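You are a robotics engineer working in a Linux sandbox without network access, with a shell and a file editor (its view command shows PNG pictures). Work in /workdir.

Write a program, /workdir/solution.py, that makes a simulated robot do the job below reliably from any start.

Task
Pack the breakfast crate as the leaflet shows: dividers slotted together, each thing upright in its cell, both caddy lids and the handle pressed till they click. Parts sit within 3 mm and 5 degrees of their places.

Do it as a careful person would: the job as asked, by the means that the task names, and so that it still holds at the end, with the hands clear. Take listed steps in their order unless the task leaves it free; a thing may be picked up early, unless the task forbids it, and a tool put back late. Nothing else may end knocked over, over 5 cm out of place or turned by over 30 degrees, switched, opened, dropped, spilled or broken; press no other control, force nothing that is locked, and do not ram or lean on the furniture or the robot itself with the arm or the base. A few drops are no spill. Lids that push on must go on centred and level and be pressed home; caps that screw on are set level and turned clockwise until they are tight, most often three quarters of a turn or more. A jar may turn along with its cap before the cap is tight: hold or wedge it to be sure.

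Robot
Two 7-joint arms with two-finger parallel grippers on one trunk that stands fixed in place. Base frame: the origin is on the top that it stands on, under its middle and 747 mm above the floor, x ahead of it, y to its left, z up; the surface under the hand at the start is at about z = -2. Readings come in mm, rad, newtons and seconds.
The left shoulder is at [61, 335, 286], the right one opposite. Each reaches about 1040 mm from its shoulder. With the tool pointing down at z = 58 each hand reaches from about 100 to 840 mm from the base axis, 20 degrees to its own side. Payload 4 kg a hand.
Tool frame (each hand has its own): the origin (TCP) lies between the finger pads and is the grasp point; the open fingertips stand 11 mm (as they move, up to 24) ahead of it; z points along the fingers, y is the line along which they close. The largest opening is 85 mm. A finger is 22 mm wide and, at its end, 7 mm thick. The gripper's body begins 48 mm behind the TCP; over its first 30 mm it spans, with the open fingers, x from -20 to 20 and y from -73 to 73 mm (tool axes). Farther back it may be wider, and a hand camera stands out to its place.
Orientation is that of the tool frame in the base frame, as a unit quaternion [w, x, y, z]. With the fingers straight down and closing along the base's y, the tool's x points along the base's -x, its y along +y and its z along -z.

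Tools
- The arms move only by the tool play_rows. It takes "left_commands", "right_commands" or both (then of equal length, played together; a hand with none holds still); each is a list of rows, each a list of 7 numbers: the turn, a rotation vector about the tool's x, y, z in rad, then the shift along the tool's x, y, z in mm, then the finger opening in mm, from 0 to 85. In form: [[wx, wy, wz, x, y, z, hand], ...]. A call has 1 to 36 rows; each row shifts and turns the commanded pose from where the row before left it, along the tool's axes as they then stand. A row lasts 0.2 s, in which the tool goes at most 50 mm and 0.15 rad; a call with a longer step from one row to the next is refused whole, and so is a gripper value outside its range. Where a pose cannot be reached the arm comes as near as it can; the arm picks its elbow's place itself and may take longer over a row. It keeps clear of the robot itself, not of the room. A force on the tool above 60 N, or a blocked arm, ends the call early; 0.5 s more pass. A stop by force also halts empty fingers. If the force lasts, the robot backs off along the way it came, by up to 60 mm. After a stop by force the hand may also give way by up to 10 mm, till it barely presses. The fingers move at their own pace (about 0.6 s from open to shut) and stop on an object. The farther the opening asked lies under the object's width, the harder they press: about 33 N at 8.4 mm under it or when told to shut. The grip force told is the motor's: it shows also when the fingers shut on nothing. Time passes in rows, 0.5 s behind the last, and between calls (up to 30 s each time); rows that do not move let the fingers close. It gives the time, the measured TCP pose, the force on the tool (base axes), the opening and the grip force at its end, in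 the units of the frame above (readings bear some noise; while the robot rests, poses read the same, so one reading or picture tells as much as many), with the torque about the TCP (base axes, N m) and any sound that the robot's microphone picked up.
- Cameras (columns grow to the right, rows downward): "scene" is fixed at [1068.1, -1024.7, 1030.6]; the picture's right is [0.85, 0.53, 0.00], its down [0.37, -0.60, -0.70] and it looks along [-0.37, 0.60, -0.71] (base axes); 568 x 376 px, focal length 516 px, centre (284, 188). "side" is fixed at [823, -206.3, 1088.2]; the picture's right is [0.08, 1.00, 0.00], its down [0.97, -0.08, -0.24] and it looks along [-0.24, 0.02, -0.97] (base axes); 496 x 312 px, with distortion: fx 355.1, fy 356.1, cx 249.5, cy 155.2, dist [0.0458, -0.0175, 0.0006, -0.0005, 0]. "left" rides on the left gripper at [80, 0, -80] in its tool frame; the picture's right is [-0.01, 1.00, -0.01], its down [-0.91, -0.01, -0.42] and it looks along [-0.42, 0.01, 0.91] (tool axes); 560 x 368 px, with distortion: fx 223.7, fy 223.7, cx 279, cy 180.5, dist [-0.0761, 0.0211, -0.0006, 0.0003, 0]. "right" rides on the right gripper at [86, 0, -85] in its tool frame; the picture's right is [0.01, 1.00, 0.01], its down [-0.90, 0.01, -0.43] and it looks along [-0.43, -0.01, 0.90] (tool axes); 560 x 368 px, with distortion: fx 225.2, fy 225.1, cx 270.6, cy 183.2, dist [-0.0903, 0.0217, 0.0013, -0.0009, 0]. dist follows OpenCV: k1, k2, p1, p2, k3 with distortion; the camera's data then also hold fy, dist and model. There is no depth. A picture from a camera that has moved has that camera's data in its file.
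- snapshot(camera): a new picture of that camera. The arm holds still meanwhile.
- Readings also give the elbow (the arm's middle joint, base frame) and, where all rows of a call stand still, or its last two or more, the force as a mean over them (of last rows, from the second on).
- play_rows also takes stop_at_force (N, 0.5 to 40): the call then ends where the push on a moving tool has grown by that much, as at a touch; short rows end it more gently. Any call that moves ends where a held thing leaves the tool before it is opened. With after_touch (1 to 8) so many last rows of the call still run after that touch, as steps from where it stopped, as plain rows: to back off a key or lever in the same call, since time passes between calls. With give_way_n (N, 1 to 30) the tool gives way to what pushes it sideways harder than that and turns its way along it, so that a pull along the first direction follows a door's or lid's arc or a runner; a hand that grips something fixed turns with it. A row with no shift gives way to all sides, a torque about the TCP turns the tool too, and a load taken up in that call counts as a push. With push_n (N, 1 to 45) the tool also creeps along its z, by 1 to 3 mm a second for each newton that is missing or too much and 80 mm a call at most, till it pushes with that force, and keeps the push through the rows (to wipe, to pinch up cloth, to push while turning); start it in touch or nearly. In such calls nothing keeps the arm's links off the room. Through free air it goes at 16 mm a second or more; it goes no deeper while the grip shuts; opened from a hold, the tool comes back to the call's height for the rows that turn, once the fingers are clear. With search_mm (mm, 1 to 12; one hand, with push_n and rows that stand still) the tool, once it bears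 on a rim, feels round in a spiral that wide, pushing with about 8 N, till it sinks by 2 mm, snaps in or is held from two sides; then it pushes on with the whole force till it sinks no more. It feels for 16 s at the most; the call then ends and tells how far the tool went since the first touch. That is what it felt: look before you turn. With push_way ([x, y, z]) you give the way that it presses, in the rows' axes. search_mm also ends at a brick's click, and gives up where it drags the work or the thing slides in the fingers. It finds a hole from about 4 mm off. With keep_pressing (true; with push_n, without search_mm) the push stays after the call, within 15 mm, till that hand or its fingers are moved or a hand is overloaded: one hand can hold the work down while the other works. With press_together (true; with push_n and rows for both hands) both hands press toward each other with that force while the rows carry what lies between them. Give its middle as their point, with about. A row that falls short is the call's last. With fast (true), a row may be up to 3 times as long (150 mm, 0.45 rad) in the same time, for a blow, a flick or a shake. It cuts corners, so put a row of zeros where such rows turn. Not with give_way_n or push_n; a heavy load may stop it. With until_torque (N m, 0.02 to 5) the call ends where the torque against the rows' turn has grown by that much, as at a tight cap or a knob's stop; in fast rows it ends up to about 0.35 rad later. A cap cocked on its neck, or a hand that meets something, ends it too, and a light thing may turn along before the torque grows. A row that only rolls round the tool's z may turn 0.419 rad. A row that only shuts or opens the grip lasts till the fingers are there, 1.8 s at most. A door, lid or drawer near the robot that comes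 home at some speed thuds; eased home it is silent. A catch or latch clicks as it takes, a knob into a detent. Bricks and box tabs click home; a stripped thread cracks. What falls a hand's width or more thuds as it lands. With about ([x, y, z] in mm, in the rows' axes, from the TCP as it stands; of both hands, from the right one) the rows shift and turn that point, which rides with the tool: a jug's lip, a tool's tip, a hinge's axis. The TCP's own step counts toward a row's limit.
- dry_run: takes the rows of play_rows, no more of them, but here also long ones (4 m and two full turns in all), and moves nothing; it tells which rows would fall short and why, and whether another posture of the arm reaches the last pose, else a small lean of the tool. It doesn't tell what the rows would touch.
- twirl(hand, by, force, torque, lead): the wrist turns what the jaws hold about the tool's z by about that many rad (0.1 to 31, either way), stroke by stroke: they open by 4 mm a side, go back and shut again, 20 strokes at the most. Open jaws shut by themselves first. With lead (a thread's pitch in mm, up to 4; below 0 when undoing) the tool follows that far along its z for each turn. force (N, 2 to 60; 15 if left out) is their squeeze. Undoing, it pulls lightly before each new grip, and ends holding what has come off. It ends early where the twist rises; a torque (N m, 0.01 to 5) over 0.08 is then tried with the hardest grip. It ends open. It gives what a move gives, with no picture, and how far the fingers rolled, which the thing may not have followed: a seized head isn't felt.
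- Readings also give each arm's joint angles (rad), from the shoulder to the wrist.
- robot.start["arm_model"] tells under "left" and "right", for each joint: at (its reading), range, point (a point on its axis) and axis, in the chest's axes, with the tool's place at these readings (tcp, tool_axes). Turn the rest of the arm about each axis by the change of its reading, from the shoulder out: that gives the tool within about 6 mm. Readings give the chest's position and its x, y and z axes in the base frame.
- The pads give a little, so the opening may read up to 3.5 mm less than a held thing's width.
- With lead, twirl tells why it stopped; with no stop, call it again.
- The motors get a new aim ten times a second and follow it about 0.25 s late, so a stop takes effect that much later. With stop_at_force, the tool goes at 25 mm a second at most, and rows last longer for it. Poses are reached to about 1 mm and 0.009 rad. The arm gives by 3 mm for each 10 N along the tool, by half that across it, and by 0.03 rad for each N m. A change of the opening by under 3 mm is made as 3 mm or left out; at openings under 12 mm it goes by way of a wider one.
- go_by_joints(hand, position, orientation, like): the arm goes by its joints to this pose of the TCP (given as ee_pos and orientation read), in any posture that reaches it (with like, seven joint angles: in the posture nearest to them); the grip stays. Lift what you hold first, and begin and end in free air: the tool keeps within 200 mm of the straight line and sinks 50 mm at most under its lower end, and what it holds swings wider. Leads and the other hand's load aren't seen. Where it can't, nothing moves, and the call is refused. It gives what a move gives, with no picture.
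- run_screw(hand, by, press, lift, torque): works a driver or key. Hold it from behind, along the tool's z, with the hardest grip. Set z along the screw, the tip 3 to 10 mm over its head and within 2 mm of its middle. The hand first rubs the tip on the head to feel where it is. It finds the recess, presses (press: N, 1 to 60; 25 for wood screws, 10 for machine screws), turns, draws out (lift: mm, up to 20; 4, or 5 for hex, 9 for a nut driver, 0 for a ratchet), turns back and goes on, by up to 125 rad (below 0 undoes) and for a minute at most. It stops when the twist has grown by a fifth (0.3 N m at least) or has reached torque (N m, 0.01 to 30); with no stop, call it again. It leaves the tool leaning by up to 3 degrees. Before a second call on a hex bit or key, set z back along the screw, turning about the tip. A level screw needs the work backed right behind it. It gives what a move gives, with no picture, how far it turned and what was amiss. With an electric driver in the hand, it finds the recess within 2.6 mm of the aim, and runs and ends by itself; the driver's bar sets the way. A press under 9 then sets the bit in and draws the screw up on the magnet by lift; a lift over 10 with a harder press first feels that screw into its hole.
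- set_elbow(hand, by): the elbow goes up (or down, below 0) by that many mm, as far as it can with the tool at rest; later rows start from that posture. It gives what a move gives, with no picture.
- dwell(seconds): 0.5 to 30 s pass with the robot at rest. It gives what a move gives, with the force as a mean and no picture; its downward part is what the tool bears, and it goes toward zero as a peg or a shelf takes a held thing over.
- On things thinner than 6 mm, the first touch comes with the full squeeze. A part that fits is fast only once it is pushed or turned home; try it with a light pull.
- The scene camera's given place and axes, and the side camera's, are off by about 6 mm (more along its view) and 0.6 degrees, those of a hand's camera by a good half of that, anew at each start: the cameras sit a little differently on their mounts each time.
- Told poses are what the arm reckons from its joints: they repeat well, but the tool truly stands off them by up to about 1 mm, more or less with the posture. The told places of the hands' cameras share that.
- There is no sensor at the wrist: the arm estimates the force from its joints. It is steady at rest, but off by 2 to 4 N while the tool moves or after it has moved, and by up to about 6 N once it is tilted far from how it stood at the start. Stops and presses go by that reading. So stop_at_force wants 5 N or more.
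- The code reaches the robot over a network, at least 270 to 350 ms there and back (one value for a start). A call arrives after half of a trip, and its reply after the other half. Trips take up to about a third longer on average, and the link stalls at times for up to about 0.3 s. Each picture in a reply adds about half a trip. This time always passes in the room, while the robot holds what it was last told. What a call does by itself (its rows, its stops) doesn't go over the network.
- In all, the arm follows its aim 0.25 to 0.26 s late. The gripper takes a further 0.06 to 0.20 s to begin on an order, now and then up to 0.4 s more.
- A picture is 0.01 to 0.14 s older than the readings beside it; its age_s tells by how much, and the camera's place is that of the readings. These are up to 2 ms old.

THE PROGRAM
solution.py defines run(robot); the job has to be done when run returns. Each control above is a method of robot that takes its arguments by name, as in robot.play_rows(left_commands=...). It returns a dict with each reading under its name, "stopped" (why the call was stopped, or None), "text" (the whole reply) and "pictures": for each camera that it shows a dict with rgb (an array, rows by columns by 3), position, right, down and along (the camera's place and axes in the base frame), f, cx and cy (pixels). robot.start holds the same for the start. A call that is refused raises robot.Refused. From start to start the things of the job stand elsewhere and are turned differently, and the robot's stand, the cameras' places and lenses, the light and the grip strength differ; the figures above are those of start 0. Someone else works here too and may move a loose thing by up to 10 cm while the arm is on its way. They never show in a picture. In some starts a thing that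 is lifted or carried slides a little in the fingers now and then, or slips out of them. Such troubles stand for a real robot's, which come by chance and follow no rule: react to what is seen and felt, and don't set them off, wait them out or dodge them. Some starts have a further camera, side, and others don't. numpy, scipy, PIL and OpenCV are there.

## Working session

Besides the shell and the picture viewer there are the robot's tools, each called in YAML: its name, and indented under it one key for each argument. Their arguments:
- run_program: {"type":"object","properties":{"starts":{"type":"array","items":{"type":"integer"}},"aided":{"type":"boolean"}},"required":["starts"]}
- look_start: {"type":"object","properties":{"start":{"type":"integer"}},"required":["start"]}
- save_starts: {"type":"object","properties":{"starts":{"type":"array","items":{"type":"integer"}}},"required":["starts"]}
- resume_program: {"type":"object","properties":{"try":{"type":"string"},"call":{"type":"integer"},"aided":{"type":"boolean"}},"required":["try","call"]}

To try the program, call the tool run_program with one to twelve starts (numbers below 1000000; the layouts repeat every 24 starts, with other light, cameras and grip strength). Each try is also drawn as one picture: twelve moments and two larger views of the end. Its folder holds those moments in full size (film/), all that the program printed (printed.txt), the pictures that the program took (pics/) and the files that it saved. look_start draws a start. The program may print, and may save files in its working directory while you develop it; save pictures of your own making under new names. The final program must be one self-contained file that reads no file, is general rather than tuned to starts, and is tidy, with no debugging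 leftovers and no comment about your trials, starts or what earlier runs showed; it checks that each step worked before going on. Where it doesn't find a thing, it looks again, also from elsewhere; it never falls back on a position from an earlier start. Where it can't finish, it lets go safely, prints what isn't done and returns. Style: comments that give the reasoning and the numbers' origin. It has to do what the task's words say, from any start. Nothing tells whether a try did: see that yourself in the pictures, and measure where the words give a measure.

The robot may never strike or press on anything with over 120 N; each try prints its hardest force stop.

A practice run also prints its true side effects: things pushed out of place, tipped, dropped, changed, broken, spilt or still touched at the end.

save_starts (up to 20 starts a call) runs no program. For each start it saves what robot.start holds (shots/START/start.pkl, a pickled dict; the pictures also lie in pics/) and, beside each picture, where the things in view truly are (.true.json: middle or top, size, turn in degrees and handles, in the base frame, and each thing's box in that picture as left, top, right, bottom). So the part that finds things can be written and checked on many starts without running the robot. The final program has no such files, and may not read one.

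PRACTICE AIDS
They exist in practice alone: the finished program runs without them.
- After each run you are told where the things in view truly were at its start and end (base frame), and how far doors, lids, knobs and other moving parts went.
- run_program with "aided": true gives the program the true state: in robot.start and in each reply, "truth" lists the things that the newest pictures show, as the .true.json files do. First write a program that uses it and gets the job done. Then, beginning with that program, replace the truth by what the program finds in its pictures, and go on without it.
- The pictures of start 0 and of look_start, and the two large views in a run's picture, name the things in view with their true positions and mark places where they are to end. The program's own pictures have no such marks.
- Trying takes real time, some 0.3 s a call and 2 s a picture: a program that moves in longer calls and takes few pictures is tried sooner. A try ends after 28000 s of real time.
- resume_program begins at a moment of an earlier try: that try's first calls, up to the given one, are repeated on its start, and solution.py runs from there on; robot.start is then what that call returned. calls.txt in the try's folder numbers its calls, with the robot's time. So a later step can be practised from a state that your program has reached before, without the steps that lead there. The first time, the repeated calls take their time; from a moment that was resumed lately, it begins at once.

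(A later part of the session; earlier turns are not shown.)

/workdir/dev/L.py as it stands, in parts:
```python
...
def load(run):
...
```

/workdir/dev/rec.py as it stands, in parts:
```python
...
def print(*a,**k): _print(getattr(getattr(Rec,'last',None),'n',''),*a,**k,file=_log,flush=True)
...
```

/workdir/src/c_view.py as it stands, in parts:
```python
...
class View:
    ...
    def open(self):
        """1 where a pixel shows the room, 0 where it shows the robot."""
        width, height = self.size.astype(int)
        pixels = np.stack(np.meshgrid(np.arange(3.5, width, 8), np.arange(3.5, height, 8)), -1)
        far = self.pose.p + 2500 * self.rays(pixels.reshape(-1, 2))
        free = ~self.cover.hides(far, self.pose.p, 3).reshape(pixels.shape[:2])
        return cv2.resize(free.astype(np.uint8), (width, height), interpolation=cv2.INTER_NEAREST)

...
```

```bash
cd /workdir && cat src/h_job.py dev/rec.py dev/restore.py dev/run1.py dev/L.py dev/see.py
```

```text
# ----------------------------------------------------------------------------------------------
# Grasps
# ----------------------------------------------------------------------------------------------

class Grasp:
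    """A tool pose in a body's frame, with the width held, the opening on the way in, and a merit."""

    def __init__(self, tips, way, yaw, width, opening, merit):
        self.pose = Pose(tool_axes(way, yaw), tips - way * tip_reach(width))
        self.width, self.opening, self.merit = width, opening, merit


def top_grasps(body):
    """Grasps from above, with which a thing can go into its place."""
    shape, scale = body.shape, body.scale
    if shape is HANDLE:
        return [Grasp((HANDLE_BAR * scale - 18) * UP, -UP, yaw, 16 * scale, 45, 0) for yaw in (0, np.pi)]
    if shape in (LONG, SHORT):
        # A deep grip near the middle holds best; between close neighbours a narrow, shallow one has to do.
        return [Grasp(vec(x * scale, 0, body.height - depth), -UP, yaw, 4 * scale, opening,
                      -abs(x) / 30 + depth / 6 - 16 / opening)
                for yaw in (0, np.pi) for depth in (5.2, 24) for opening in (8, 11, 16)
                for x in ((0, -30, 30, -60, 60) if shape is LONG else (0, -55, 55))]
    depth = {BOTTLE: 18, TUBE: 26, CADDY: 24, JAR: 18, SHAKER: 23, LID: 11.5}[shape]
    width = 2 * scale * shape.radius_at(shape.height - np.arange(depth)).max()
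    return [Grasp((body.height - depth * scale) * UP, -UP, yaw, width, width + spare, -24 / spare)
            for yaw in np.arange(0, 360, 15) * DEG for spare in (9, 18)]


def side_grasps(body):
    """Grasps across a round thing that leave its top 40 mm free for the other hand."""
    grasps = []
    for z, pitch, around in itertools.product(np.arange(13, min(body.height - 42, 62), 8), (-35, -18, 0, 18, 35),
                                              np.arange(-45, 46, 15)):
        out = level(heading(body.pose.R[2]) + around * DEG)
        way = -np.cos(pitch * DEG) * out - np.sin(pitch * DEG) * UP
        width = 2 * body.scale * body.shape.radius_at(z / body.scale)
        merit = -abs(z - 0.4 * body.height) / 20 - abs(pitch) / 20 - abs(around) / 15
        grasps += [Grasp(z * UP + 13 * way, way, heading(out) + yaw, width, width + spare, merit - 24 / spare)
                   for yaw in (0, np.pi) for spare in (10, 20)]
    return grasps


# ----------------------------------------------------------------------------------------------
# The job
# ----------------------------------------------------------------------------------------------

# The leaflet's steps in their order. Each part has its place in the crate's frame: x, y, z and turn.
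LID_SEAT = FLOOR + 66.0
STEPS = [
    {"long divider 1": (-30, 0, FLOOR, 90), "long divider 2": (30, 0, FLOOR, 90)},
    {"short divider 1": (0, -60, FLOOR, 0), "short divider 2": (0, 0, FLOOR, 0), "short divider 3": (0, 60, FLOOR, 0)},
    {"milk": (-60, -90, FLOOR, 0), "orange juice": (-60, -30, FLOOR, 0),
     "berry juice": (-60, 30, FLOOR, 0), "water": (-60, 90, FLOOR, 0)},
    {"tea": (0, -90, FLOOR, 0), "muesli": (0, -30, FLOOR, 0), "biscuits": (0, 30, FLOOR, 0), "coffee": (0, 90, FLOOR, 0)},
    {"tea lid": (0, -90, LID_SEAT, 0), "coffee lid": (0, 90, LID_SEAT, 0)},
    {"jam": (60, -90, FLOOR, 0), "salt": (60, -30, FLOOR, 0), "pepper": (60, 30, FLOOR, 0), "honey": (60, 90, FLOOR, 0)},
    {"handle": (0, 0, 14, 90)}]
PLACES = {name: place for step in STEPS for name, place in step.items()}

# Where the hands look from at first, in the crate's frame: eye, aim on the table, heading of the camera's side.
# Each hand sees the crate at three turns of its wrist, which its calibration needs.
SURVEY = {
    "left": [((150, 0, 280), (20, 0), 0), ((-20, 30, 280), (-20, 30), 0), ((0, 230, 280), (0, 50), 90),
             ((30, 520, 330), (30, 330), 90), ((130, 400, 340), (50, 380), 0), ((110, 250, 300), (40, 250), 0),
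             ((30, 150, 310), (30, 350), -90), ((0, -60, 280), (0, 40), -90)],
    "right": [((0, -520, 320), (0, -370), -90), ((0, -250, 280), (0, -70), -90), ((170, 0, 280), (40, 0), 0),
              ((200, -250, 320), (110, -250), 0), ((200, -470, 320), (110, -450), 0),
              ((-40, -420, 320), (-170, -420), 0), ((-40, -200, 320), (-170, -220), 0),
              ((-20, -10, 300), (-110, 0), 0), ((0, 60, 280), (0, -40), 90), ((0, -200, 320), (0, -380), 90)]}


class Job(Cell):
    def __init__(self, robot):
        super().__init__(robot)
        self.done = set()

    def tour(self, arm, stops):
        frame, views = self.crate.pose, []
        arm.grip(85)
        for eye, aim, yaw in stops:
            if arm.face(frame(eye), frame((*aim, 0)), heading(frame.x) + yaw * DEG):
                views.append(arm.look())
        return views

    def survey(self):
        self.crate = find_crate(list(self.first_views.values()))
        views = {}
        for hand, arm in self.arms.items():
            arm.other.park()
            views[hand] = self.tour(arm, SURVEY[hand])
        both = views["left"] + views["right"]
        fingers = [finger_view(views[hand], arm.camera) for hand, arm in self.arms.items()]
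        self.crate = crate = sharpen_crate(self.crate, both)
        calibrate(crate, both, fingers)
        self.leaflet = find_leaflet(crate, both)
        for hand in HANDS:
            set_white(self.leaflet, views[hand])
        for shapes in ([HANDLE], [LONG] * 2 + [SHORT] * 3):
            for body in find_bars(shapes, crate, views["left"], crate.point(20, 300, 0), 260, self.known()):
                kind = {HANDLE: "handle", LONG: "long", SHORT: "short"}[body.shape]
                for name in [name for name in PLACES if name.startswith(kind) and name not in self.bodies][:1]:
                    body.name, self.bodies[name] = name, body
        found = find_round(list(ROUND), crate, self.leaflet, views["right"] + views["left"][:1],
                           crate.point(-20, -220, 0), 470, self.known())
        self.bodies.update({name: body for name, (_, body) in found.items()})

    def place_of(self, name):
        x, y, z, turn = PLACES[name]
        return Pose(self.crate.pose.R @ rot(turn * DEG * UP), self.crate.point(x, y, z))

    def rated(self, arm, body, choices, run_in):
        """(grasp, tool pose) pairs that are in reach and have room, the best first."""
        obstacles = self.obstacles(body).near(body.middle, 450)
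        rated = []
        for grasp, pose in choices:
            effort = max(strain(arm.hand, pose), strain(arm.hand, backed(pose, run_in)))
            if effort < 1:
                room = min(clearance([backed(pose, d) for d in (0, 15, run_in)], grasp.opening, obstacles),
                           clearance([pose], grasp.width, obstacles))
                turn = abs(posture(arm.hand, pose)[3])
                merit = grasp.merit + 10 * min(room, 0.8) + 0.4 * min(room, 10) - 8 * effort ** 2 - 0.4 * turn
                if room > -2.5:
                    rated.append((merit, room, grasp, pose))
        rated.sort(key=lambda entry: -entry[0])
        if rated: print("  rated", arm.hand, len(rated), np.round(rated[0][:2], 1), round(rated[0][2].opening), np.round(rated[0][2].pose.p), np.round(rated[0][3].z, 2))  #DBG
        return [entry[2:] for entry in rated]

    def anchored(self, arm):
        """A picture, moved so that it shows the crate just where it is: that takes out the arm's own error."""
        view = arm.look()
        seen = fit(self.crate.at(self.crate.pose), [view], self.around(self.crate), (2.5, 1.5, 1), "xyzY")
        print("    anchor", arm.hand, self.crate.pose.local(seen.pose.p).round(2), np.round(support(seen, [view], self.around(self.crate)), 2))  #DBG
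        view.told = self.crate.pose * seen.pose.inverse() * view.told
        return view

    def pick(self, arm, body, grasps):
        for grasp, pose in self.rated(arm, body, [(g, body.pose * g.pose) for g in grasps], 60)[:1]:
            arm.travel(backed(pose, 60), [pose])
            arm.grip(85)
            view, before = arm.look(), body.pose
            fit(body, [view], self.around(body), (3, 2, 1), "xy" if isinstance(body.shape, Lathe) else "xyY")
            print("  pick look", before.local(body.pose.p).round(2), np.round(support(body, [view], self.around(body)), 2))  #DBG
            pose = body.pose * grasp.pose
            arm.grip(grasp.opening)
            arm.settle(backed(pose, 32))
            touched = arm.feel_to(pose)
            print("  down", touched, pose.local(arm.pose.p).round(2), arm.force, arm.width)  #DBG
            if not touched:
                arm.settle(pose)
            arm.grip(grasp.width - 10)
            print("  grip", arm.width, round(grasp.width, 1), arm.force, self.readings[arm.hand + "_grip_force"])  #DBG
            arm.take_up(body)
            arm.go([arm.pose.shifted(50 * UP)], 12)
            return grasp

    def put(self, arm, body, grasp):
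        place = self.place_of(body.name)
        if body.shape is LID:
            place = self.bodies[body.name.split()[0]].pose.shifted((LID_SEAT - FLOOR) * body.scale * UP)
        is_round = isinstance(body.shape, Lathe)
        release = copy.copy(grasp)
        release.opening = max(grasp.width + 10, 16)
        turns = [place * Pose(rot(a * DEG * UP)) for a in range(0, 360, 10 if is_round else 180)]
        _, pose = self.rated(arm, body, [(release, turn * arm.hold.inverse()) for turn in turns], 70)[0]
        place = pose * arm.hold
        side = np.sign(SHOULDER[arm.hand][1])
        frame = self.crate.pose
        rise = 40 if body.shape is LID else 64
        arm.travel(pose.shifted(rise * UP), [pose])
        arm.other.grip(85)
        arm.other.face(frame((170, -side * 200, 230)), frame((0, 0, 60)), heading(frame.x) - side * 50 * DEG)
        hold = arm.hold
        for _ in range(2):
            views = [self.anchored(arm), self.anchored(arm.other)]
            before = body.pose
            body.pose = views[0].told * arm.camera.inverse() * hold
            fit(body, views, self.around(body), (4, 2, 1, 1), "xzP", backed(arm.pose, -12))
            hold = arm.camera * views[0].told.inverse() * body.pose
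            free = fit(body.at(body.pose), views, self.around(body), (2, 1, 1)); print("    free", body.pose.local(free.pose.p).round(2), (rotvec(body.pose.R.T @ free.pose.R) / DEG).round(2))  #DBG
            print("  in hand", before.local(body.pose.p).round(2), (rotvec(before.R.T @ body.pose.R) / DEG).round(2), [np.round(support(body, [v], self.around(body)), 2) for v in views])  #DBG
            arm.take_up(body)
            pose = place * arm.hold.inverse()
            arm.settle(pose.shifted((rise - 12) * UP))
        touched = arm.feel_to(pose.shifted(-6 * UP))
        print("  set", touched, place.local(body.pose.p).round(2), arm.force, self.readings[arm.hand + "_wrist_torque"], self.clicks)  #DBG
        if body.shape in (LID, HANDLE, LONG, SHORT):
            for push in (10, 20, 30, 45)[:4 if body.shape in (LID, HANDLE) else 2]:
                arm.play([arm.pose] * 8, push_n=push)
                print("  push", push, place.local(body.pose.p).round(2), arm.force, self.readings[arm.hand + "_wrist_torque"], self.clicks)  #DBG
        arm.load = None
        arm.grip(release.opening)
        arm.go([backed(arm.pose, 60)], 15)
        arm.grip(85)
        views = [self.anchored(arm), self.anchored(arm.other)]
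        fit(body, views, self.around(body), (4, 2, 1, 1))
        print("  after", place.local(body.pose.p).round(2), (rotvec(place.R.T @ body.pose.R) / DEG).round(2), [np.round(support(body, [v], self.around(body)), 2) for v in views])  #DBG

    def set_handle_aside(self):
        arm, body = self.arms["left"], self.bodies["handle"]
        self.pick(arm, body, top_grasps(body))
        turn = np.pi * (body.pose.x @ self.crate.pose.x < 0)
        spot = Pose(self.crate.pose.R @ rot(turn * UP), self.crate.point(30, BOARD_Y[1] + 24, -BOARD_THICKNESS))
        pose = spot * arm.hold.inverse()
        arm.go([pose.shifted(55 * UP), pose.shifted(15 * UP)], 20)
        arm.settle(pose.shifted(10 * UP))
        touched = arm.feel_to(pose.shifted(-6 * UP))
        print("  set", touched, spot.local(body.pose.p).round(2), (rotvec(spot.R.T @ body.pose.R) / DEG).round(2), arm.force)  #DBG
        arm.load = None
        arm.grip(45)
        arm.go([backed(arm.pose, 60)], 15)
        arm.look()


import pickle as _pk, time as _tm, traceback as _tb, re as _re
np.set_printoptions(suppress=True, linewidth=170, legacy='1.25')
class Rec:
    """dev wrapper: records every call"""
    def __init__(s,r):
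        s.old=[]
        if RESUME:
            f=open(f'/workdir/runs/{RESUME[0]}/rec.pkl','rb'); s.old=[_pk.load(f) for _ in range(RESUME[1]+1)]
        s._r=r; s.start=s.old[0][2] if RESUME else r.start; s.Refused=r.Refused; s._f=open('rec.pkl','wb'); s.n=0; s.t0=_tm.time(); s.inside=0
        _pk.dump(('start',{},s.start),s._f); Rec.last=s
    def __getattr__(s,name):
        def f(**kw):
            t=_tm.time()
            try:
                if s.n+1<len(s.old): assert s.old[s.n+1][0]==name; out=s.old[s.n+1][2]
                else: out=getattr(s._r,name)(**kw)
            except s.Refused as e:
                s.n+=1; _pk.dump((name,kw,{'text':str(e)}),s._f); print('      # REFUSED',name,str(e)[:200]); raise
            finally: s.inside+=_tm.time()-t
            s.n+=1
            _pk.dump((name,kw,out),s._f); s._f.flush()
            if name not in ('snapshot','dry_run'):
                odd=[l for l in out['text'].split('\n') if l.strip() and not _re.match(r'(clock|left_|right_|chest|left joints|right joints)',l)]
                t=' / '.join(odd).replace('the force on the tool changed by as much as was asked','touch').replace("; the commanded pose now lies on the row's line, as far along as the tool got",'')
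                if t: print('      #',t[:300])
            return out
        return f
_log=open('log.txt','w'); _print=print
def print(*a,**k): _print(getattr(getattr(Rec,'last',None),'n',''),*a,**k,file=_log,flush=True)
def _state(job):
    SHN={id(globals()[k]):k for k in 'BOTTLE TUBE CADDY JAR SHAKER LID CRATE HANDLE LEAFLET LONG SHORT'.split()}
    B=lambda b: b and (b.name,SHN[id(b.shape)],b.pose.R,b.pose.p,b.scale)
    return dict(crate=B(job.crate),leaflet=B(job.leaflet),bodies={n:B(b) for n,b in job.bodies.items()},done=set(getattr(job,'done',())),
        mounts={h:(m.error.R,m.error.p,m.white) for h,m in job.mounts.items()},arms={h:(a.opening,a.load and a.load.name) for h,a in job.arms.items()})
_sf=open('state.pkl','wb')
def _wrap(name):
    old=getattr(Cell,name)
    def new(self,*a,**k):
        _pk.dump((Rec.last.n,_state(self)),_sf); _sf.flush()
        return old(self,*a,**k)
    setattr(Cell,name,new)
_wrap('call'); _wrap('snapshot')

def _begin(robot):
    job=Job(robot)
    if RESUME and RESUME[2]=='state':
        for r in robot.old[1:]:
            _pk.dump(r,robot._f); robot.n+=1
            if 'left_ee_pos' in r[2]: job.readings=r[2]
        S=states(RESUME[0]); restore(job,S[min([k for k in S if k>=RESUME[1]] or [max(S)])])
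    else: job.survey()
    return job
def states(run):
    import pickle,glob
    f=open(glob.glob(f'/workdir/runs/{run}/state.pkl')[-1],'rb'); out={}
    while True:
        try: n,s=pickle.load(f); out[n]=s
        except Exception: return out
def restore(job,s):
    B=lambda t: t and Body(t[0],globals()[t[1]],Pose(t[2],t[3]),t[4])
    job.crate,job.leaflet=B(s['crate']),B(s['leaflet']); job.bodies={n:B(t) for n,t in s['bodies'].items()}; job.done=set(s['done'])
    for h,(R,p,w) in s['mounts'].items():
        if h in job.mounts: job.mounts[h].error=Pose(R,p); job.mounts[h].white=w
    for h,(o,l) in s['arms'].items():
        job.arms[h].opening=o; job.arms[h].load=None
        if l: job.arms[h].take_up(job.bodies[l])
def run(robot):
    robot=Rec(robot)
    try:
        job=_begin(robot)
        for n,b in job.bodies.items(): print(n,job.crate.pose.local(b.pose.p).round(1),round(b.tilt/DEG))
        job.arms['right'].park()
        if not job.done: job.set_handle_aside()
        for name in PLACES:
            body=job.bodies[name]
            if name in job.done: continue
            if name in ROUND and (name not in ('tea','tea lid','milk','jam') or body.tilt>.5): continue
            arm=job.arms['right' if name in ROUND else 'left']
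            print(name,job.readings['clock'])
            if name in('milk','handle','tea lid'): arm.other.park()
            g=job.pick(arm,body,top_grasps(body)); job.put(arm,body,g); job.done.add(name)
        for a in job.arms.values(): a.park()
        print(job.crate.pose.p,heading(job.crate.pose.x)/DEG,job.crate.scale)
    except Exception: print(_tb.format_exc())
    print('real',_tm.time()-robot.t0,robot.inside)
import glob,sys,pickle,json,time,os
sys.path[:0]=['/workdir','/workdir/dev']
for f in sorted(glob.glob('/workdir/src/*.py')): exec(compile(open(f).read(),f,'exec'))
from mont import mont
from tr import truth
np.set_printoptions(precision=2,suppress=True,linewidth=170)
def rectv(v,o,ex,ey,xr,yr,sc,grid=10,gain=1):
    xs=np.arange(xr[0],xr[1],1/sc); ys=np.arange(yr[0],yr[1],1/sc)
    P=np.array(o)+xs[None,:,None]*np.array(ex)+ys[:,None,None]*np.array(ey)
    uv=v.project(P)[0].astype('f')
    im=cv2.remap(v.rgb[...,::-1].copy(),uv[...,0],uv[...,1],cv2.INTER_CUBIC)
    im=(255*(im/255.)**(1/gain)).astype(np.uint8)
    if grid:
        for x in range(int(np.ceil(xr[0]/grid))*grid,xr[1],grid):
            for y in range(int(np.ceil(yr[0]/grid))*grid,yr[1],grid):
                cv2.circle(im,(int((x-xr[0])*sc),int((y-yr[0])*sc)),2 if x%(5*grid)==0 and y%(5*grid)==0 else 1,(0,0,255) if x==0 or y==0 else (0,255,0),-1)
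    return im
def overlay(v,bodies,sc=2,gain=1.3,others=None,names=False):
    im=cv2.resize((255*(v.rgb[...,::-1]/255.)**(1/gain)).astype(np.uint8),None,fx=sc,fy=sc,interpolation=cv2.INTER_CUBIC)
    for b in bodies:
        e=Edges(b,v,others(b) if others else None,1.5)
        if not e.count: continue
        for p,o,s in zip(e.pixels,e.offset,e.strength):
            cv2.circle(im,tuple((((p+.5)*sc-.5)*8).astype(int)),7,(0,255,0) if s>.5 and abs(o)<1.2 else (0,0,255),-1,cv2.LINE_AA,3)
        if names: cv2.putText(im,b.name,tuple((e.pixels.mean(0)*sc).astype(int)),0,.45,(0,255,255),1,cv2.LINE_AA)
    return im
def records(run):
    f=open(glob.glob(f'/workdir/runs/{run}/rec.pkl')[-1],'rb'); out=[]
    while True:
        try: out.append(pickle.load(f))
        except Exception: return out
def load(run):
    R=records(run); rd=R[0][2]; M={c:Mount() for c in rd['pictures']}
    first=[View(p,M[c],robot_solids(rd)) for c,p in rd['pictures'].items()]
    for v,c in zip(first,rd['pictures']): v.name=c
    V=[]
    for i,(n,kw,o) in enumerate(R[1:]):
        if n=='snapshot':
            c=kw['camera']; V.append(View(o['pictures'][c],M[c],robot_solids(rd))); V[-1].name=c; V[-1].rd=rd; V[-1].call=i+1
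        elif 'clock' in o: rd=o
    return first,V,M
def prep(run,cache=True):
    first,V,M=load(run); cf=f'/workdir/runs/{run}/cal.pkl'
    if cache and os.path.exists(cf):
        c,E=pickle.load(open(cf,'rb'))
        for h in E: M[h].error=Pose(*E[h])
        return Body('crate',CRATE,Pose(c[0],c[1]),c[2]),[v for v in V if v.name in HANDS][:18],V,M
    crate=find_crate(first); H=[v for v in V if v.name in HANDS][:18]
    FV=[finger_view([v for v in H if v.name==h],tool_pose(u.rd,h).inverse()*u.told) for h in HANDS for u in [[v for v in H if v.name==h][0]]]
    crate=sharpen_crate(crate,H)
    calibrate(crate,H,FV)
    pickle.dump(((crate.pose.R,crate.pose.p,crate.scale),{h:(M[h].error.R,M[h].error.p) for h in M}),open(cf,'wb'))
    return crate,H,V,M
def surveys(): return sorted([os.path.basename(os.path.dirname(p)) for p in glob.glob('/workdir/runs/00[5-9]*/rec.pkl') if '005_start12' not in p],key=lambda r:int(r.split('start')[1])%24)
SH={'bottle':BOTTLE,'tube':TUBE,'caddy':CADDY,'jar':JAR,'shaker':SHAKER}
def true_bodies(T,crate):
    out=[]
    for t in T:
        c=vec(*t['centre']); k=t['name'].split()[-1]
        if k=='divider':
            sh=LONG if 'long' in t['name'] else SHORT; R=rot(t['yaw']*DEG*UP)
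        else:
            sh=SH[k]; a=level((t['yaw']+90)*DEG)
            if a@(c-crate.point(35,-250,0))<0: a=-a
            R=turn_onto(UP,a*np.sin(t['tilt']*DEG)+UP*np.cos(t['tilt']*DEG))
        out.append(Body(t['name'].split()[0],sh,Pose(R,c-R[:,2]*sh.height*crate.scale/2),crate.scale))
    return out
def start_of(run): return int(run.split('start')[1].split('_')[0])
exec(open('/workdir/dev/restore.py').read())
class Past:
    """offline access to a recorded run"""
    def __init__(s,run):
        s.R=records(run); s.S=states(run); s.start=s.R[0][2]; s.job=Job(s)
    def at(s,n):
        s.job.readings=[o for _,_,o in s.R[:n+1] if 'clock' in o and 'left_ee_pos' in o][-1]
        restore(s.job,s.S[min([k for k in s.S if k>=n] or [max(s.S)])]); return s.job
    def view(s,n):
        rd=[o for _,_,o in s.R[:n+1] if 'clock' in o and 'left_ee_pos' in o][-1]; c=s.R[n][1]['camera']
        v=View(s.R[n][2]['pictures'][c],s.job.mounts[c],robot_solids(rd)); v.name=c; v.call=n; return v
    def shots(s,a=0,b=10**6): return [i for i,r in enumerate(s.R) if r[0]=='snapshot' and a<=i<=b]
# usage: see.py run names scale cols n1 n2 ... (names: comma list, 'all' or '-'; 'z' suffix on scale crops round the first name)
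from L import *
P=Past(sys.argv[1]); ims=[]; zoom=sys.argv[3].endswith('z'); sc=float(sys.argv[3].rstrip('z'))
N=[n for a in sys.argv[5:] for n in (P.shots(*map(int,a.split('-'))) if '-' in a else [int(a)])]
for n in N:
    m=n
    while m+1<len(P.R) and P.R[m+1][0]=='snapshot': m+=1
    j=P.at(m); v=P.view(n)
    B=[] if sys.argv[2]=='-' else j.known() if sys.argv[2]=='all' else [j.crate if k=='crate' else j.bodies[k] for k in sys.argv[2].split(',') if k in j.bodies or k=='crate']
    im=overlay(v,B,sc,1.3,lambda b:j.around(b))
    if zoom and B:
        c=np.clip(v.project(B[0].middle)[0]*sc,(300,220),v.size*sc-(300,220)).astype(int); im=im[c[1]-220:c[1]+220,c[0]-300:c[0]+300].copy()
    cv2.putText(im,f'{n} {v.name}',(5,20),0,.6,(0,255,255),2); ims.append(im)
mont(ims,int(sys.argv[4]),1,'/workdir/v/a.png')
```

View /workdir/start0/pics/000_scene.png

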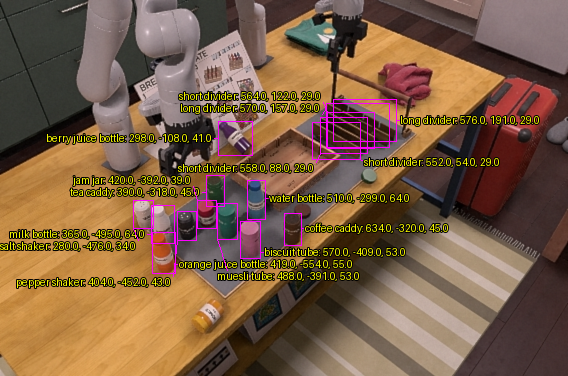

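```bash
cd /workdir && cut -c1-210 runs/009_start2/log.txt | sed -n 20,140p; cat tr.py
```

```text
62 honey [  44.6 -371.6    0. ] 0
66   rated left 1 [12.  67.9] 45 [  0.   0. 127.] [-0. -0. -1.]
69   pick look [-1.09 -0.27 -0.  ] [  0.76 106.  ]
73   down False [0.2  0.21 0.5 ] [ 0.1 -0.8  1.2] 45.1
76   grip 16.3 15.6 [-0.5 -0.1  0.8] 32.9
81       # stopped in row 4 (left hand): touch
81   set True [0.18 0.99 1.4 ] [0.3  0.1  0.28] [-1.9  0.1  1.7]
84 long divider 1 153.5
84   rated left 30 [8.3 2.3] 11 [ 0.  0. 62.] [-0.  0. -1.]
88   pick look [-0.27 -0.2  -0.  ] [ 0.95 86.  ]
92   down False [ 0.11 -0.12  0.37] [ 0.  -0.2  0.5] 10.8
95   grip 3.6 3.9 [0.2 0.3 0.9] 29.2
96   rated left 2 [11. 36.] 16 [ 0.  0. 62.] [ 0.01 -0.   -1.  ]
101     anchor left [ 0.37 -0.32 -0.39] [  0.97 205.  ]
102     anchor right [-1.07  0.97 -0.8 ] [  0.9 302. ]
102     free [-0.26 -0.12 -0.18] [ 0.53  0.03 -0.09]
102   in hand [ 0.88 -0.49  0.83] [-0.11 -0.33 -0.23] [array([ 0.94, 44.  ]), array([ 0.76, 97.  ])]
105     anchor left [ 0.47  0.12 -0.01] [  0.96 200.  ]
106     anchor right [-1.12  0.99 -0.84] [  0.91 295.  ]
106     free [-0.28 -0.08 -0.23] [ 0.63  0.04 -0.05]
106   in hand [-0.08 -0.1  -0.38] [-0.    0.07  0.04] [array([ 0.88, 44.  ]), array([ 0.91, 97.  ])]
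109       # stopped in row 12 (left hand): touch
109   set True [ 0.35  0.49 -0.78] [-0.1  0.4  1.3] [-0.25, 0.06, 0.01] 0
110   push 10 [ 0.63  0.72 -0.78] [-0.8  3.1 10. ] [-0.24, 0.13, 0.01] 0
111   push 20 [ 0.96  1.27 -0.67] [-2.5  4.5 19.8] [-0.05, 0.13, 0.03] 0
115     anchor left [ 0.46 -0.25 -0.28] [  0.94 260.  ]
116     anchor right [-0.89  0.6  -0.45] [  0.92 360.  ]
116   after [ 1.15  0.87 -3.82] [ 0.54 -0.19 -0.01] [array([ 0.74, 60.  ]), array([ 0.88, 52.  ])]
116 long divider 2 201.9
116   rated left 30 [15.  16.1] 16 [ 0.  0. 43.] [-0.  0. -1.]
119   pick look [0.4  1.45 0.  ] [  0.95 108.  ]
123   down False [ 0.2  -0.02 -0.14] [-0.5  0.3  0.8] 15.6
124   grip 3.6 3.9 [-0.6  0.3  0.9] 28.6
125   rated left 2 [14.6 19.4] 16 [ 0.  0. 43.] [ 0.  0. -1.]
128     anchor left [ 0.62 -0.12 -0.31] [  0.95 198.  ]
129     anchor right [-0.89  0.57 -0.31] [  0.92 347.  ]
129     free [-0.1   0.16  0.16] [ 0.2   0.15 -0.13]
129   in hand [-0.55 -0.56  2.46] [ 0.   -0.19 -0.1 ] [array([ 0.94, 37.  ]), array([ 0.79, 77.  ])]
132     anchor left [ 0.85 -0.07 -0.16] [  0.95 178.  ]
133     anchor right [-0.88  0.55 -0.36] [  0.92 335.  ]
133     free [-0.27 -0.09  0.01] [-0.4   0.19 -0.23]
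133   in hand [ 0.07 -0.47 -0.72] [-0.04 -0.08  0.09] [array([ 0.87, 31.  ]), array([ 0.86, 78.  ])]
136   set False [ 0.4  -0.52 -1.09] [-2.1  2.4  8.7] [-0.27, 0.06, 0.06] 0
137   push 10 [ 0.45 -0.3  -1.09] [-2.8  3.1 10.3] [-0.13, 0.04, 0.09] 0
138   push 20 [ 0.66  0.   -1.1 ] [-5.   5.1 20.8] [-0.15, 0.19, 0.05] 0
142     anchor left [ 0.8  -0.46 -0.07] [  0.97 227.  ]
143     anchor right [-0.65  0.45 -0.31] [  0.92 343.  ]
143   after [ 1.79  1.03 -5.41] [ 1.1  -0.01 -0.17] [array([ 0.87, 83.  ]), array([ 0.9, 31. ])]
143 short divider 1 242.9
143   rated left 18 [15.  11.5] 16 [ 0.  0. 43.] [-0.  0. -1.]
146   pick look [0.29 0.2  0.  ] [ 0.94 74.  ]
149   down False [ 0.04  0.07 -0.24] [-0.1  0.8  1.6] 15.6
150   grip 3.6 3.9 [-0.4  0.6  1.3] 29.0
151   rated left 2 [14.8 15.5] 16 [ 0.  0. 43.] [-0.01  0.   -1.  ]
156     anchor left [ 0.59 -0.78 -0.1 ] [  0.96 219.  ]
157     anchor right [-0.26  0.18 -0.05] [  0.88 347.  ]
157     free [ 0.03  0.39 -0.4 ] [-0.13  0.06  0.11]
157   in hand [-0.85  0.74  0.75] [-0.   -0.05 -0.11] [array([ 0.8, 31. ]), array([ 0.75, 65.  ])]
160     anchor left [ 0.43 -0.67 -0.3 ] [  0.96 210.  ]
161     anchor right [-0.32  0.33 -0.18] [  0.88 326.  ]
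161     free [-0.01  0.44 -0.39] [-0.1   0.05  0.03]
161   in hand [ 0.14 -0.02  0.08] [-0.02 -0.16 -0.01] [array([ 0.77, 31.  ]), array([ 0.81, 63.  ])]
164       # stopped in row 12 (left hand): touch
164   set True [ 0.61 -1.11 -0.2 ] [-0.5  1.5  2.7] [-0.22, 0.0, 0.1] 0
165   push 10 [ 0.75 -1.37 -0.2 ] [-1.3  2.2  9.7] [-0.19, 0.25, 0.03] 0
166   push 20 [ 1.09 -1.53 -0.31] [-4.6  5.6 18.9] [-0.15, 0.1, 0.03] 0
170     anchor left [ 0.78 -0.88 -0.26] [  0.97 236.  ]
171     anchor right [-0.1   0.09 -0.04] [  0.89 338.  ]
171   after [ 0.55  0.02 -0.47] [ 0.56  0.1  -0.27] [array([ 0.9, 74. ]), array([ 0.75, 37.  ])]
171 short divider 2 285.3
171   rated left 18 [15.  11.3] 16 [ 0.  0. 43.] [-0.  0. -1.]
174   pick look [0.02 0.33 0.  ] [ 0.91 86.  ]
178   down False [-0.21  0.04 -0.07] [0.6 0.4 0.8] 16.1
179   grip 3.6 3.9 [0.2 1.2 1.5] 28.4
180   rated left 2 [14.8 15.5] 16 [ 0.  0. 43.] [ 0. -0. -1.]
185     anchor left [ 0.81 -0.98 -0.19] [  0.97 208.  ]
186     anchor right [-0.39  0.23 -0.12] [  0.9 329. ]
186     free [ 0.14  0.19 -0.11] [ 0.09 -0.31 -0.39]
186   in hand [-0.81  0.71 -0.62] [-0.03  0.06 -0.22] [array([ 0.86, 39.  ]), array([ 0.65, 68.  ])]
189     anchor left [ 0.88 -0.71 -0.26] [  0.96 205.  ]
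190     anchor right [-0.51  0.27 -0.33] [  0.89 335.  ]
190     free [ 0.14 -0.07  0.03] [-0.21 -0.31 -0.43]
190   in hand [-0.25 -0.03  1.12] [-0.01  0.09  0.14] [array([ 0.82, 39.  ]), array([ 0.69, 67.  ])]
193       # stopped in row 12 (left hand): touch
193   set True [-0.74 -0.16  0.14] [-1.3  1.   2.8] [-0.16, -0.13, 0.1] 0
194   push 10 [-0.11 -0.33  0.14] [-3.   2.1  9.8] [-0.19, -0.34, 0.14] 0
195   push 20 [ 0.3  -0.37  0.24] [-5.8  5.1 20.7] [-0.04, 0.1, 0.08] 0
199     anchor left [ 0.84 -0.8  -0.05] [  0.97 230.  ]
200     anchor right [-0.23  0.07 -0.24] [  0.92 350.  ]
200   after [ 0.55 -0.34 -0.23] [-0.16  0.19 -0.16] [array([ 0.91, 74.  ]), array([ 0.7, 51. ])]
200 short divider 3 325.5
200   rated left 36 [14.9 18.5] 16 [ 0.  0. 43.] [-0.  0. -1.]
203   pick look [0.43 0.02 0.  ] [ 0.91 86.  ]
207   down False [-0.35  0.15  0.29] [ 0.1 -0.3  2.2] 16.3
210   grip 3.6 3.9 [-0.7 -0.7  1.7] 29.1
211   rated left 2 [14.8 15.2] 16 [ 0.  0. 43.] [-0.01 -0.   -1.  ]
214     anchor left [ 1.15 -0.65 -0.02] [  0.97 216.  ]
215     anchor right [-0.12  0.05 -0.09] [  0.9 321. ]
215     free [ 0.01  0.91 -0.22] [2.14 0.14 0.16]
215   in hand [-0.92  1.13 -0.99] [ 0.05 -0.11 -0.13] [array([ 0.79, 41.  ]), array([ 0.92, 62.  ])]
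218     anchor left [ 1.13 -0.86 -0.18] [  0.96 211.  ]
219     anchor right [-0.16  0.05 -0.15] [  0.9 313. ]
219     free [-0.19  1.26 -0.34] [2.64 0.24 0.19]
219   in hand [-0.19 -0.39 -0.37] [-0.13  0.14 -0.01] [array([ 0.79, 39.  ]), array([ 0.88, 65.  ])]
222   set False [ 0.44  0.82 -1.75] [0.1 2.2 9. ] [-0.1, 0.35, 0.06] 0
223   push 10 [ 0.67  0.65 -1.85] [-0.4  2.8  9.8] [-0.13, 0.35, 0.04] 0
224   push 20 [ 1.1   0.44 -1.85] [-3.4  4.1 20.4] [-0.09, 0.26, 0.08] 0
228     anchor left [ 1.32 -0.93 -0.14] [  0.94 234.  ]
229     anchor right [ 0.04 -0.   -0.31] [  0.9 354. ]
229   after [ 1.02  0.15 -0.4 ] [ 0.34 -0.39  0.03] [array([ 0.93, 74.  ]), array([ 0.72, 49.  ])]
229 milk 365.5
231   rated right 46 [10.6 38.2] 46 [  0.   0. 118.] [ 0.  0. -1.]
234   pick look [0.23 0.02 0.  ] [ 0.84 66.  ]
238   down False [-0.54 -0.29 -0.18] [-1.3  0.4  0.8] 46.4
241   grip 28.8 28.5 [-0.8 -0.4  1.9] 31.0
242   rated right 34 [10.7 50.6] 38 [  0.   0. 118.] [-0.01  0.   -1.  ]
247     anchor right [ 0.21 -1.66 -0.83] [  0.84 143.  ]
248     anchor left [ 1.55 -1.22  0.11] [  0.86 373.  ]
248     free [0.17 0.12 0.14] [-0.25  0.    0.04]
248   in hand [-0.17  1.04 -0.27] [-0.   -0.21  0.08] [array([ 0.9, 52. ]), array([ 0.71, 59.  ])]
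251     anchor right [-0.3  -1.73 -0.98] [  0.8 140. ]
import json,glob
def truth(s):
    T={}
    for c in ['side','scene','left','right']:
        try: d=json.load(open(f'/workdir/shots/{s}/pics/000_{c}.true.json'))
        except: continue
        for t in d['things']:
            T[(t['name'],tuple(t.get('centre',t.get('top'))))]=t
    return list(T.values())
if __name__=='__main__':
    import collections
    C=collections.Counter()
    for s in list(range(28))+[48,49,72,73]:
        T=truth(s)
        for t in T: C[t['name']]+=1
        g={t['name']:t for t in T}
        print(s,len(T),g['long divider']['size'],g['long divider']['foot_top_z'],g['milk bottle']['size'],[int(t['yaw']) for t in T if 'divider' in t['name']],[(t['name'][:6],[int(x) for x in t['centre']],t['yaw'],t['tilt']) for t in T if t.get('tilt',0)>2])
    print(C)
    for t in truth(0)+truth(1):
        if not any(k in t['name'] for k in ['divider','bottle','tube','shaker']): print(t)
```

```bash
cd /workdir && cat dev/t13.py dev/t17.py dev/t18.py; ls shots/5 shots/5/pics; python -c "
import json
print(json.dumps(json.load(open('shots/5/pics/000_scene.true.json')))[:900])"
```

```text
from L import *
ims=[]
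for run in surveys():
    crate,H,V,M=prep(run); B=true_bodies(truth(start_of(run)),crate)
    lf=find_leaflet(crate,H); set_white(lf,H[:8]); set_white(lf,H[8:]); t=time.time()
    DEBUG[:]=[0]
    G=find_round(list(ROUND),crate,lf,H[8:]+H[:1],crate.point(-20,-220,0),470,[crate,lf])
    o=[]
    for n in ROUND:
        if n not in G: o.append(n+' MISSING'); continue
        r,b=G[n]; T=[x for x in B if x.name[:3]==n[:3] and x.shape is b.shape]
        bad=T and (norm(T[0].middle-b.middle)>3 or T[0].pose.z@b.pose.z<.9)
        o.append(f"{n[:3]} {r:.2f}"+('L' if b.tilt>.5 else '')+(f" BAD {norm(T[0].middle-b.middle):.0f} {T[0].pose.z@b.pose.z:.2f}" if bad else ''))
    print(run,*o,round(time.time()-t)); print('   false',[(d[0],float(d[1]),d[3]) for d in DEBUG[1:] if d[2] and d[1]>.36])
    DEBUG[:]=[0]; t=time.time()
    Hd=find_bars([HANDLE],crate,H[:8],crate.point(20,330,0),260,[crate])
    D=find_bars([LONG,SHORT],crate,H[:8],crate.point(20,280,0),260,[crate]+[b for _,b in Hd[:1]])
    print('  ',[(round(a),float(b)) for a,b in DEBUG[1:]],round(time.time()-t),[round(float(min(norm(x.middle-b.middle) for x in B if x.shape is b.shape)),1) for _,b in D])
    for r,b in Hd: print('   handle',crate.pose.local(b.point(0,0,HANDLE_BAR))/crate.scale,rotvec(crate.pose.R.T@b.pose.R)/DEG); ims+=[overlay(H[k],[b],2)[100:650,250:900] for k in (3,4)]
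mont(ims[:6],3,1,'../v/a.png')
from L import *
for run in surveys():
    crate,H,V,M=prep(run); B=true_bodies(truth(start_of(run)),crate)
    DEBUG[:]=[0]; t=time.time()
    Hd=find_bars([HANDLE],crate,H[:8],crate.point(20,330,0),260,[crate])
    D=find_bars([LONG]*2+[SHORT]*3,crate,H[:8],crate.point(20,280,0),260,[crate]+Hd[:1])
    print(run,[(round(a),float(b)) for a,b in DEBUG[1:]],round(time.time()-t),[round(float(min(norm(x.middle-b.middle) for x in B if x.shape is b.shape)),1) for b in D])
from L import *
P=Past('009_start2'); j=P.at(381); F=j.crate.pose; s=j.crate.scale
for n in PLACES:
    if 'divider' in n or n in('tea','tea lid','handle'): j.bodies[n].pose=j.place_of(n)
def anch(v):
    seen=fit(j.crate.at(j.crate.pose),[v],j.around(j.crate),(6,4,2.5,1.5,1),"xyzY"); v.told=j.crate.pose*seen.pose.inverse()*v.told; return v
ims=[]
V=[anch(P.view(n)) for n in (318,319,333,334,345,346,364,365)]
h=j.bodies.pop('handle'); jam=j.bodies.pop('jam')
b=j.bodies['tea lid']; o=j.around(b,j.bodies['tea']); fit(b,V,o,(4,3,2,1,1),'xyz'); print(F.local(b.pose.p)/s,support(b,V,o))
for v in V[:2]+V[5:6]:
    r=unit(cross(b.middle-v.pose.p,UP)); ims.append(rectv(v,b.pose.p,r*s,-UP*s,(-30,30),(-40,30),7,5,1.6))
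j.bodies['handle']=h; V=[anch(P.view(n)) for n in (380,381)]; fit(h,V,j.around(h),(4,3,2,1,1)); print(F.local(h.pose.p)/s,rotvec(F.R.T@h.pose.R)/DEG,support(h,V,j.around(h)))
j=P.at(369); h=j.bodies['handle']; v=anch(P.view(369)); x=min((-1,1),key=lambda k:norm(h.point(k*131,0,0)-v.pose.p))
ims.append(rectv(v,h.point(x*133,0,0),h.pose.y*s,-UP*s,(-30,30),(-40,30),7,5,2))
j=P.at(106); h=j.bodies['long divider 1']; v=anch(P.view(106)); k=np.sign(h.pose.local(v.pose.p)[1])
a=rectv(v,h.point(0,2*k,0),h.pose.x*s,-UP*s,(-140,140),(-50,10),6,10,1.6)
j=P.at(161); h=j.bodies['short divider 1']; v=anch(P.view(161)); k=np.sign(h.pose.local(v.pose.p)[1])
b=rectv(v,h.point(0,2*k,0),h.pose.x*s,-UP*s,(-140,140),(-50,10),6,10,1.6)
cv2.imwrite('../v/a.png',np.vstack([np.hstack(ims),a,b]))
print(P.R[314][2].keys(), P.R[314][2].get('heard'))
shots/5:
pics
start.pkl

shots/5/pics:
000_left.json
000_left.png
000_left.true.json
000_right.json
000_right.png
000_right.true.json
000_scene.json
000_scene.png
000_scene.true.json
000_side.json
000_side.png
000_side.true.json
{"time_s": 0.0, "things": [{"name": "long divider", "centre": [745.0, 268.0, 23.0], "size": [232.0, 4.0, 44.0], "yaw": -42.0, "tilt": 0, "foot_top_z": [1.0, 45.0], "box": [328, 256, 412, 310]}, {"name": "long divider", "centre": [767.0, 293.0, 23.0], "size": [232.0, 4.0, 44.0], "yaw": -42.0, "tilt": 0, "foot_top_z": [1.0, 45.0], "box": [337, 265, 423, 320]}, {"name": "short divider", "centre": [677.0, 207.0, 23.0], "size": [173.0, 4.0, 44.0], "yaw": -43.0, "tilt": 0, "foot_top_z": [1.0, 45.0], "box": [318, 238, 380, 277]}, {"name": "short divider", "centre": [699.0, 217.0, 23.0], "size": [173.0, 4.0, 44.0], "yaw": -42.0, "tilt": 0, "foot_top_z": [1.0, 45.0], "box": [321, 243, 383, 285]}, {"name": "short divider", "centre": [722.0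, 243.0, 23.0], "size": [173.0, 4.0, 44.0], "yaw": -42.0, "tilt": 0, "foot_top_z": [1.0, 45.0], "box": [330, 251, 392, 293]}, {"name": "milk bottle", "centre": [
```

```bash
cd /workdir && python tr.py | head -32 | cut -c1-330; cut -c1-170 runs/009_start2/log.txt | sed -n '175,260p' | grep -v "anchor\|free"
```

```text
0 16 [236.0, 4.0, 44.0] [7.0, 51.0] [43.0, 43.0, 114.0] [-10, -10, -10, 171, -10] [('berry ', [298, -108, 41], -101.0, 64)]
1 16 [233.0, 4.0, 44.0] [0.0, 44.0] [42.0, 42.0, 112.0] [2, 4, 4, 3, 2] [('milk b', [340, -390, 12], 95.0, 90)]
2 16 [230.0, 4.0, 43.0] [3.0, 46.0] [42.0, 42.0, 111.0] [-12, -13, -12, -12, -12] []
3 16 [241.0, 4.0, 45.0] [2.0, 47.0] [44.0, 44.0, 116.0] [13, 13, 13, 13, 13] [('pepper', [717, -301, 13], -172.0, 90)]
4 16 [241.0, 4.0, 45.0] [9.0, 54.0] [44.0, 44.0, 116.0] [6, 0, -2, 6, 6] [('berry ', [345, -13, 32], 142.0, 78)]
5 16 [232.0, 4.0, 44.0] [1.0, 45.0] [42.0, 42.0, 112.0] [-42, -42, -43, -42, -42] [('water ', [157, -229, 14], -46.0, 90)]
6 16 [230.0, 4.0, 43.0] [0.0, 44.0] [42.0, 42.0, 111.0] [15, 15, 15, 15, 15] []
7 16 [237.0, 4.0, 45.0] [6.0, 51.0] [43.0, 43.0, 114.0] [-10, -10, -6, -10, -8] [('muesli', [287, -217, 19], 86.0, 90), ('salt s', [330, -47, 17], -95.0, 90)]
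8 16 [228.0, 4.0, 43.0] [-1.0, 42.0] [41.0, 41.0, 110.0] [3, 3, 19, 3, 4] [('berry ', [374, -159, 11], -74.0, 90)]
9 16 [235.0, 4.0, 44.0] [2.0, 47.0] [43.0, 43.0, 113.0] [-7, -7, -4, -7, -7] [('milk b', [356, -491, 15], 172.0, 90)]
10 16 [238.0, 4.0, 45.0] [4.0, 49.0] [43.0, 43.0, 115.0] [8, 8, 13, 8, 8] [('milk b', [315, -52, 45], 92.0, 53), ('berry ', [299, 45, 45], 108.0, 54), ('jam ja', [595, -313, 17], -173.0, 90)]
11 16 [233.0, 4.0, 44.0] [4.0, 48.0] [42.0, 42.0, 112.0] [-4, -2, -2, -2, -2] []
12 16 [243.0, 4.0, 46.0] [4.0, 50.0] [44.0, 44.0, 117.0] [-41, -43, -43, -43, -43] [('berry ', [389, 173, 17], 30.0, 90), ('tea ca', [237, -357, 17], 125.0, 90), ('muesli', [171, -29, 17], -121.0, 90), ('coffee', [327, 92, 17], -141.0, 90), ('salt s', [70, -154, 16], -130.0, 90)]
13 16 [239.0, 4.0, 45.0] [3.0, 47.0] [43.0, 43.0, 115.0] [-6, -6, -6, -6, -6] [('milk b', [213, -285, 15], -92.0, 90), ('coffee', [273, -74, 35], 131.0, 49), ('salt s', [309, 89, 15], -95.0, 88)]
14 16 [231.0, 4.0, 43.0] [5.0, 48.0] [42.0, 42.0, 112.0] [7, 7, 7, 7, 9] [('water ', [371, -354, 17], 99.0, 90)]
15 16 [243.0, 4.0, 46.0] [0.0, 46.0] [44.0, 44.0, 117.0] [-34, -34, -34, -34, -32] [('milk b', [92, -150, 13], -127.0, 90), ('berry ', [253, 44, 40], -106.0, 56)]
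16 16 [238.0, 4.0, 45.0] [8.0, 53.0] [43.0, 43.0, 115.0] [1, 1, 1, 1, 1] [('milk b', [282, -333, 20], -93.0, 90), ('orange', [559, -459, 20], 0.0, 90), ('muesli', [284, -226, 20], -84.0, 90), ('biscui', [508, -447, 21], 176.0, 90)]
17 16 [230.0, 4.0, 43.0] [6.0, 49.0] [42.0, 42.0, 111.0] [11, 12, 11, 11, 11] [('milk b', [544, -405, 18], 9.0, 90)]
18 16 [237.0, 4.0, 45.0] [4.0, 48.0] [43.0, 43.0, 114.0] [1, 1, 6, 1, 0] [('milk b', [314, -277, 16], -89.0, 90), ('muesli', [322, -181, 16], -84.0, 90)]
19 16 [234.0, 4.0, 44.0] [1.0, 45.0] [43.0, 43.0, 113.0] [-6, -6, -6, -5, -6] [('berry ', [324, -32, 29], -101.0, 72), ('tea ca', [581, -384, 13], -1.0, 90), ('muesli', [273, -186, 14], -95.0, 90)]
20 16 [243.0, 4.0, 46.0] [8.0, 53.0] [44.0, 44.0, 118.0] [9, 10, 7, 9, 9] [('pepper', [760, -439, 19], -174.0, 90)]
21 16 [237.0, 4.0, 45.0] [1.0, 45.0] [43.0, 43.0, 114.0] [-33, -33, -27, -33, -33] [('milk b', [149, -122, 13], 57.0, 90), ('jam ja', [334, -400, 13], -32.0, 90)]
22 16 [242.0, 4.0, 46.0] [6.0, 51.0] [44.0, 44.0, 117.0] [2, 2, 2, 2, 2] [('muesli', [354, -389, 18], 96.0, 90), ('biscui', [628, -469, 18], 180.0, 90), ('salt s', [370, -233, 17], 88.0, 90)]
23 16 [232.0, 4.0, 44.0] [0.0, 44.0] [42.0, 42.0, 112.0] [10, 9, 9, 10, 9] [('orange', [608, -394, 12], -173.0, 90)]
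24 16 [236.0, 4.0, 44.0] [7.0, 51.0] [43.0, 43.0, 114.0] [-10, -10, -10, 171, -10] [('berry ', [298, -108, 41], -101.0, 64)]
25 16 [233.0, 4.0, 44.0] [0.0, 44.0] [42.0, 42.0, 112.0] [2, 4, 4, 3, 2] [('milk b', [340, -390, 12], 95.0, 90)]
26 16 [230.0, 4.0, 43.0] [3.0, 46.0] [42.0, 42.0, 111.0] [-12, -13, -12, -12, -12] []
27 16 [241.0, 4.0, 45.0] [2.0, 47.0] [44.0, 44.0, 116.0] [13, 13, 13, 13, 13] [('pepper', [717, -301, 13], -172.0, 90)]
48 16 [236.0, 4.0, 44.0] [7.0, 51.0] [43.0, 43.0, 114.0] [-10, -10, -10, 171, -10] [('berry ', [298, -108, 41], -101.0, 64)]
49 16 [233.0, 4.0, 44.0] [0.0, 44.0] [42.0, 42.0, 112.0] [2, 4, 4, 3, 2] [('milk b', [340, -390, 12], 95.0, 90)]
72 16 [236.0, 4.0, 44.0] [7.0, 51.0] [43.0, 43.0, 114.0] [-10, -10, -10, 171, -10] [('berry ', [298, -108, 41], -101.0, 64)]
73 16 [233.0, 4.0, 44.0] [0.0, 44.0] [42.0, 42.0, 112.0] [2, 4, 4, 3, 2] [('milk b', [340, -390, 12], 95.0, 90)]
303   in hand [ 3.02 -2.28  4.36] [-2.56 -1.39  0.06] [array([ 0.79, 24.  ]), array([ 0.27, 23.  ])]
307   in hand [-1.    0.73 -0.77] [0.81 0.36 0.  ] [array([ 0.75, 24.  ]), array([ 0.2, 23. ])]
310       # stopped in row 6 (right hand): touch
310   set True [ 0.37 -1.18  9.77] [-0.2  0.7  0.4] [-0.14, -0.1, 0.14] 0
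311   push 10 [ 0.43 -2.09  8.82] [-0.5  0.5  9. ] [-0.17, 0.06, 0.06] 0
312   push 20 [ 1.51 -3.25  8.43] [-2.1 -0.5 18.6] [-0.16, -0.01, -0.02] 0
313   push 30 [ 1.84 -3.86 -1.14] [-4.4 -3.1 28.4] [0.13, -0.01, 0.17] 0
314       # heard: snap
314   push 45 [  3.7   -3.51 -22.5 ] [-10.4  -4.   44.6] [0.48, 0.24, 0.41] 0
319   after [  4.43  -0.63 -22.53] [ 8.16 -3.91  0.08] [array([ 0.7, 31. ]), array([ 0.37, 28.  ])]
319 jam 499.6
319   rated right 46 [10.5 15.1] 60 [ 0.  0. 68.] [ 0.  0. -1.]
322   pick look [-0.05 -0.53  0.  ] [ 0.92 80.  ]
326   down False [-0.23  0.56  0.2 ] [-1.1  0.  -0.1] 60.4
329   grip 39.6 41.8 [-1.1  0.4 -1. ] 25.8
330   rated right 29 [8.3 4.1] 52 [ 0.  0. 68.] [-0.   -0.01 -1.  ]
334   in hand [-0.02  0.83 -0.84] [-0.7  -0.52 -0.13] [array([ 0.92, 56.  ]), array([ 0.8, 50. ])]
338   in hand [0.37 0.17 0.11] [0.18 0.18 0.11] [array([ 0.94, 57.  ]), array([ 0.74, 59.  ])]
341       # stopped in row 12 (right hand): touch
341   set True [ 1.41 -0.51 -1.36] [-1.5 -1.2  0.2] [0.33, -0.01, 0.16] 0
346   after [ 1.65 -1.21 -1.09] [-1.19  0.03  0.04] [array([ 0.85, 81.  ]), array([ 0.8, 53. ])]
346 handle 536.7
348   rated left 2 [11.9 95.1] 45 [  0.   0. 127.] [-0.    0.01 -1.  ]
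351   pick look [1.64 0.19 0.  ] [  0.81 104.  ]
355   down False [-0.13  0.31 -0.4 ] [-0.9 -0.2  1.2] 44.9
358   grip 16.3 15.6 [-1.5  1.3  1.1] 31.9
359   rated left 2 [11.6 66.9] 26 [  0.   0. 127.] [ 0.  0. -1.]
365   in hand [ 0.1  -0.82 -0.66] [-0.02 -0.16 -0.14] [array([ 0.82, 44.  ]), array([  0.83, 117.  ])]
369   in hand [-0.94 -1.51  0.42] [-0.08 -0.39 -0.01] [array([ 0.69, 49.  ]), array([  0.84, 139.  ])]
372   set False [-0.07  0.07 -0.57] [-2.1  0.7  7.7] [-0.05, 0.07, 0.07] 0
373   push 10 [ 0.02  0.13 -0.76] [-2.4  0.9  8.5] [-0.03, 0.05, 0.07] 0
374       # heard: snap
374   push 20 [-0.59  0.28 -1.48] [-4.   4.6 18.3] [-0.07, 0.14, -0.02] 0
375   push 30 [  1.37   1.68 -12.59] [-5.9  4.7 22.5] [-0.45, -0.29, -0.1] 0
376   push 45 [  4.78   5.82 -42.22] [-6.4  2.7 34.6] [-0.31, -0.09, 0.07] 0
381   after [  0.1   -0.11 -44.77] [-0.2   0.3  -0.06] [array([ 0.51, 92.  ]), array([  0.39, 148.  ])]
385 [510.47959839 -40.01768062   3.41229992] -11.863496566666498 0.9758006170757899
385 real 666.4869565963745 637.9521317481995
```

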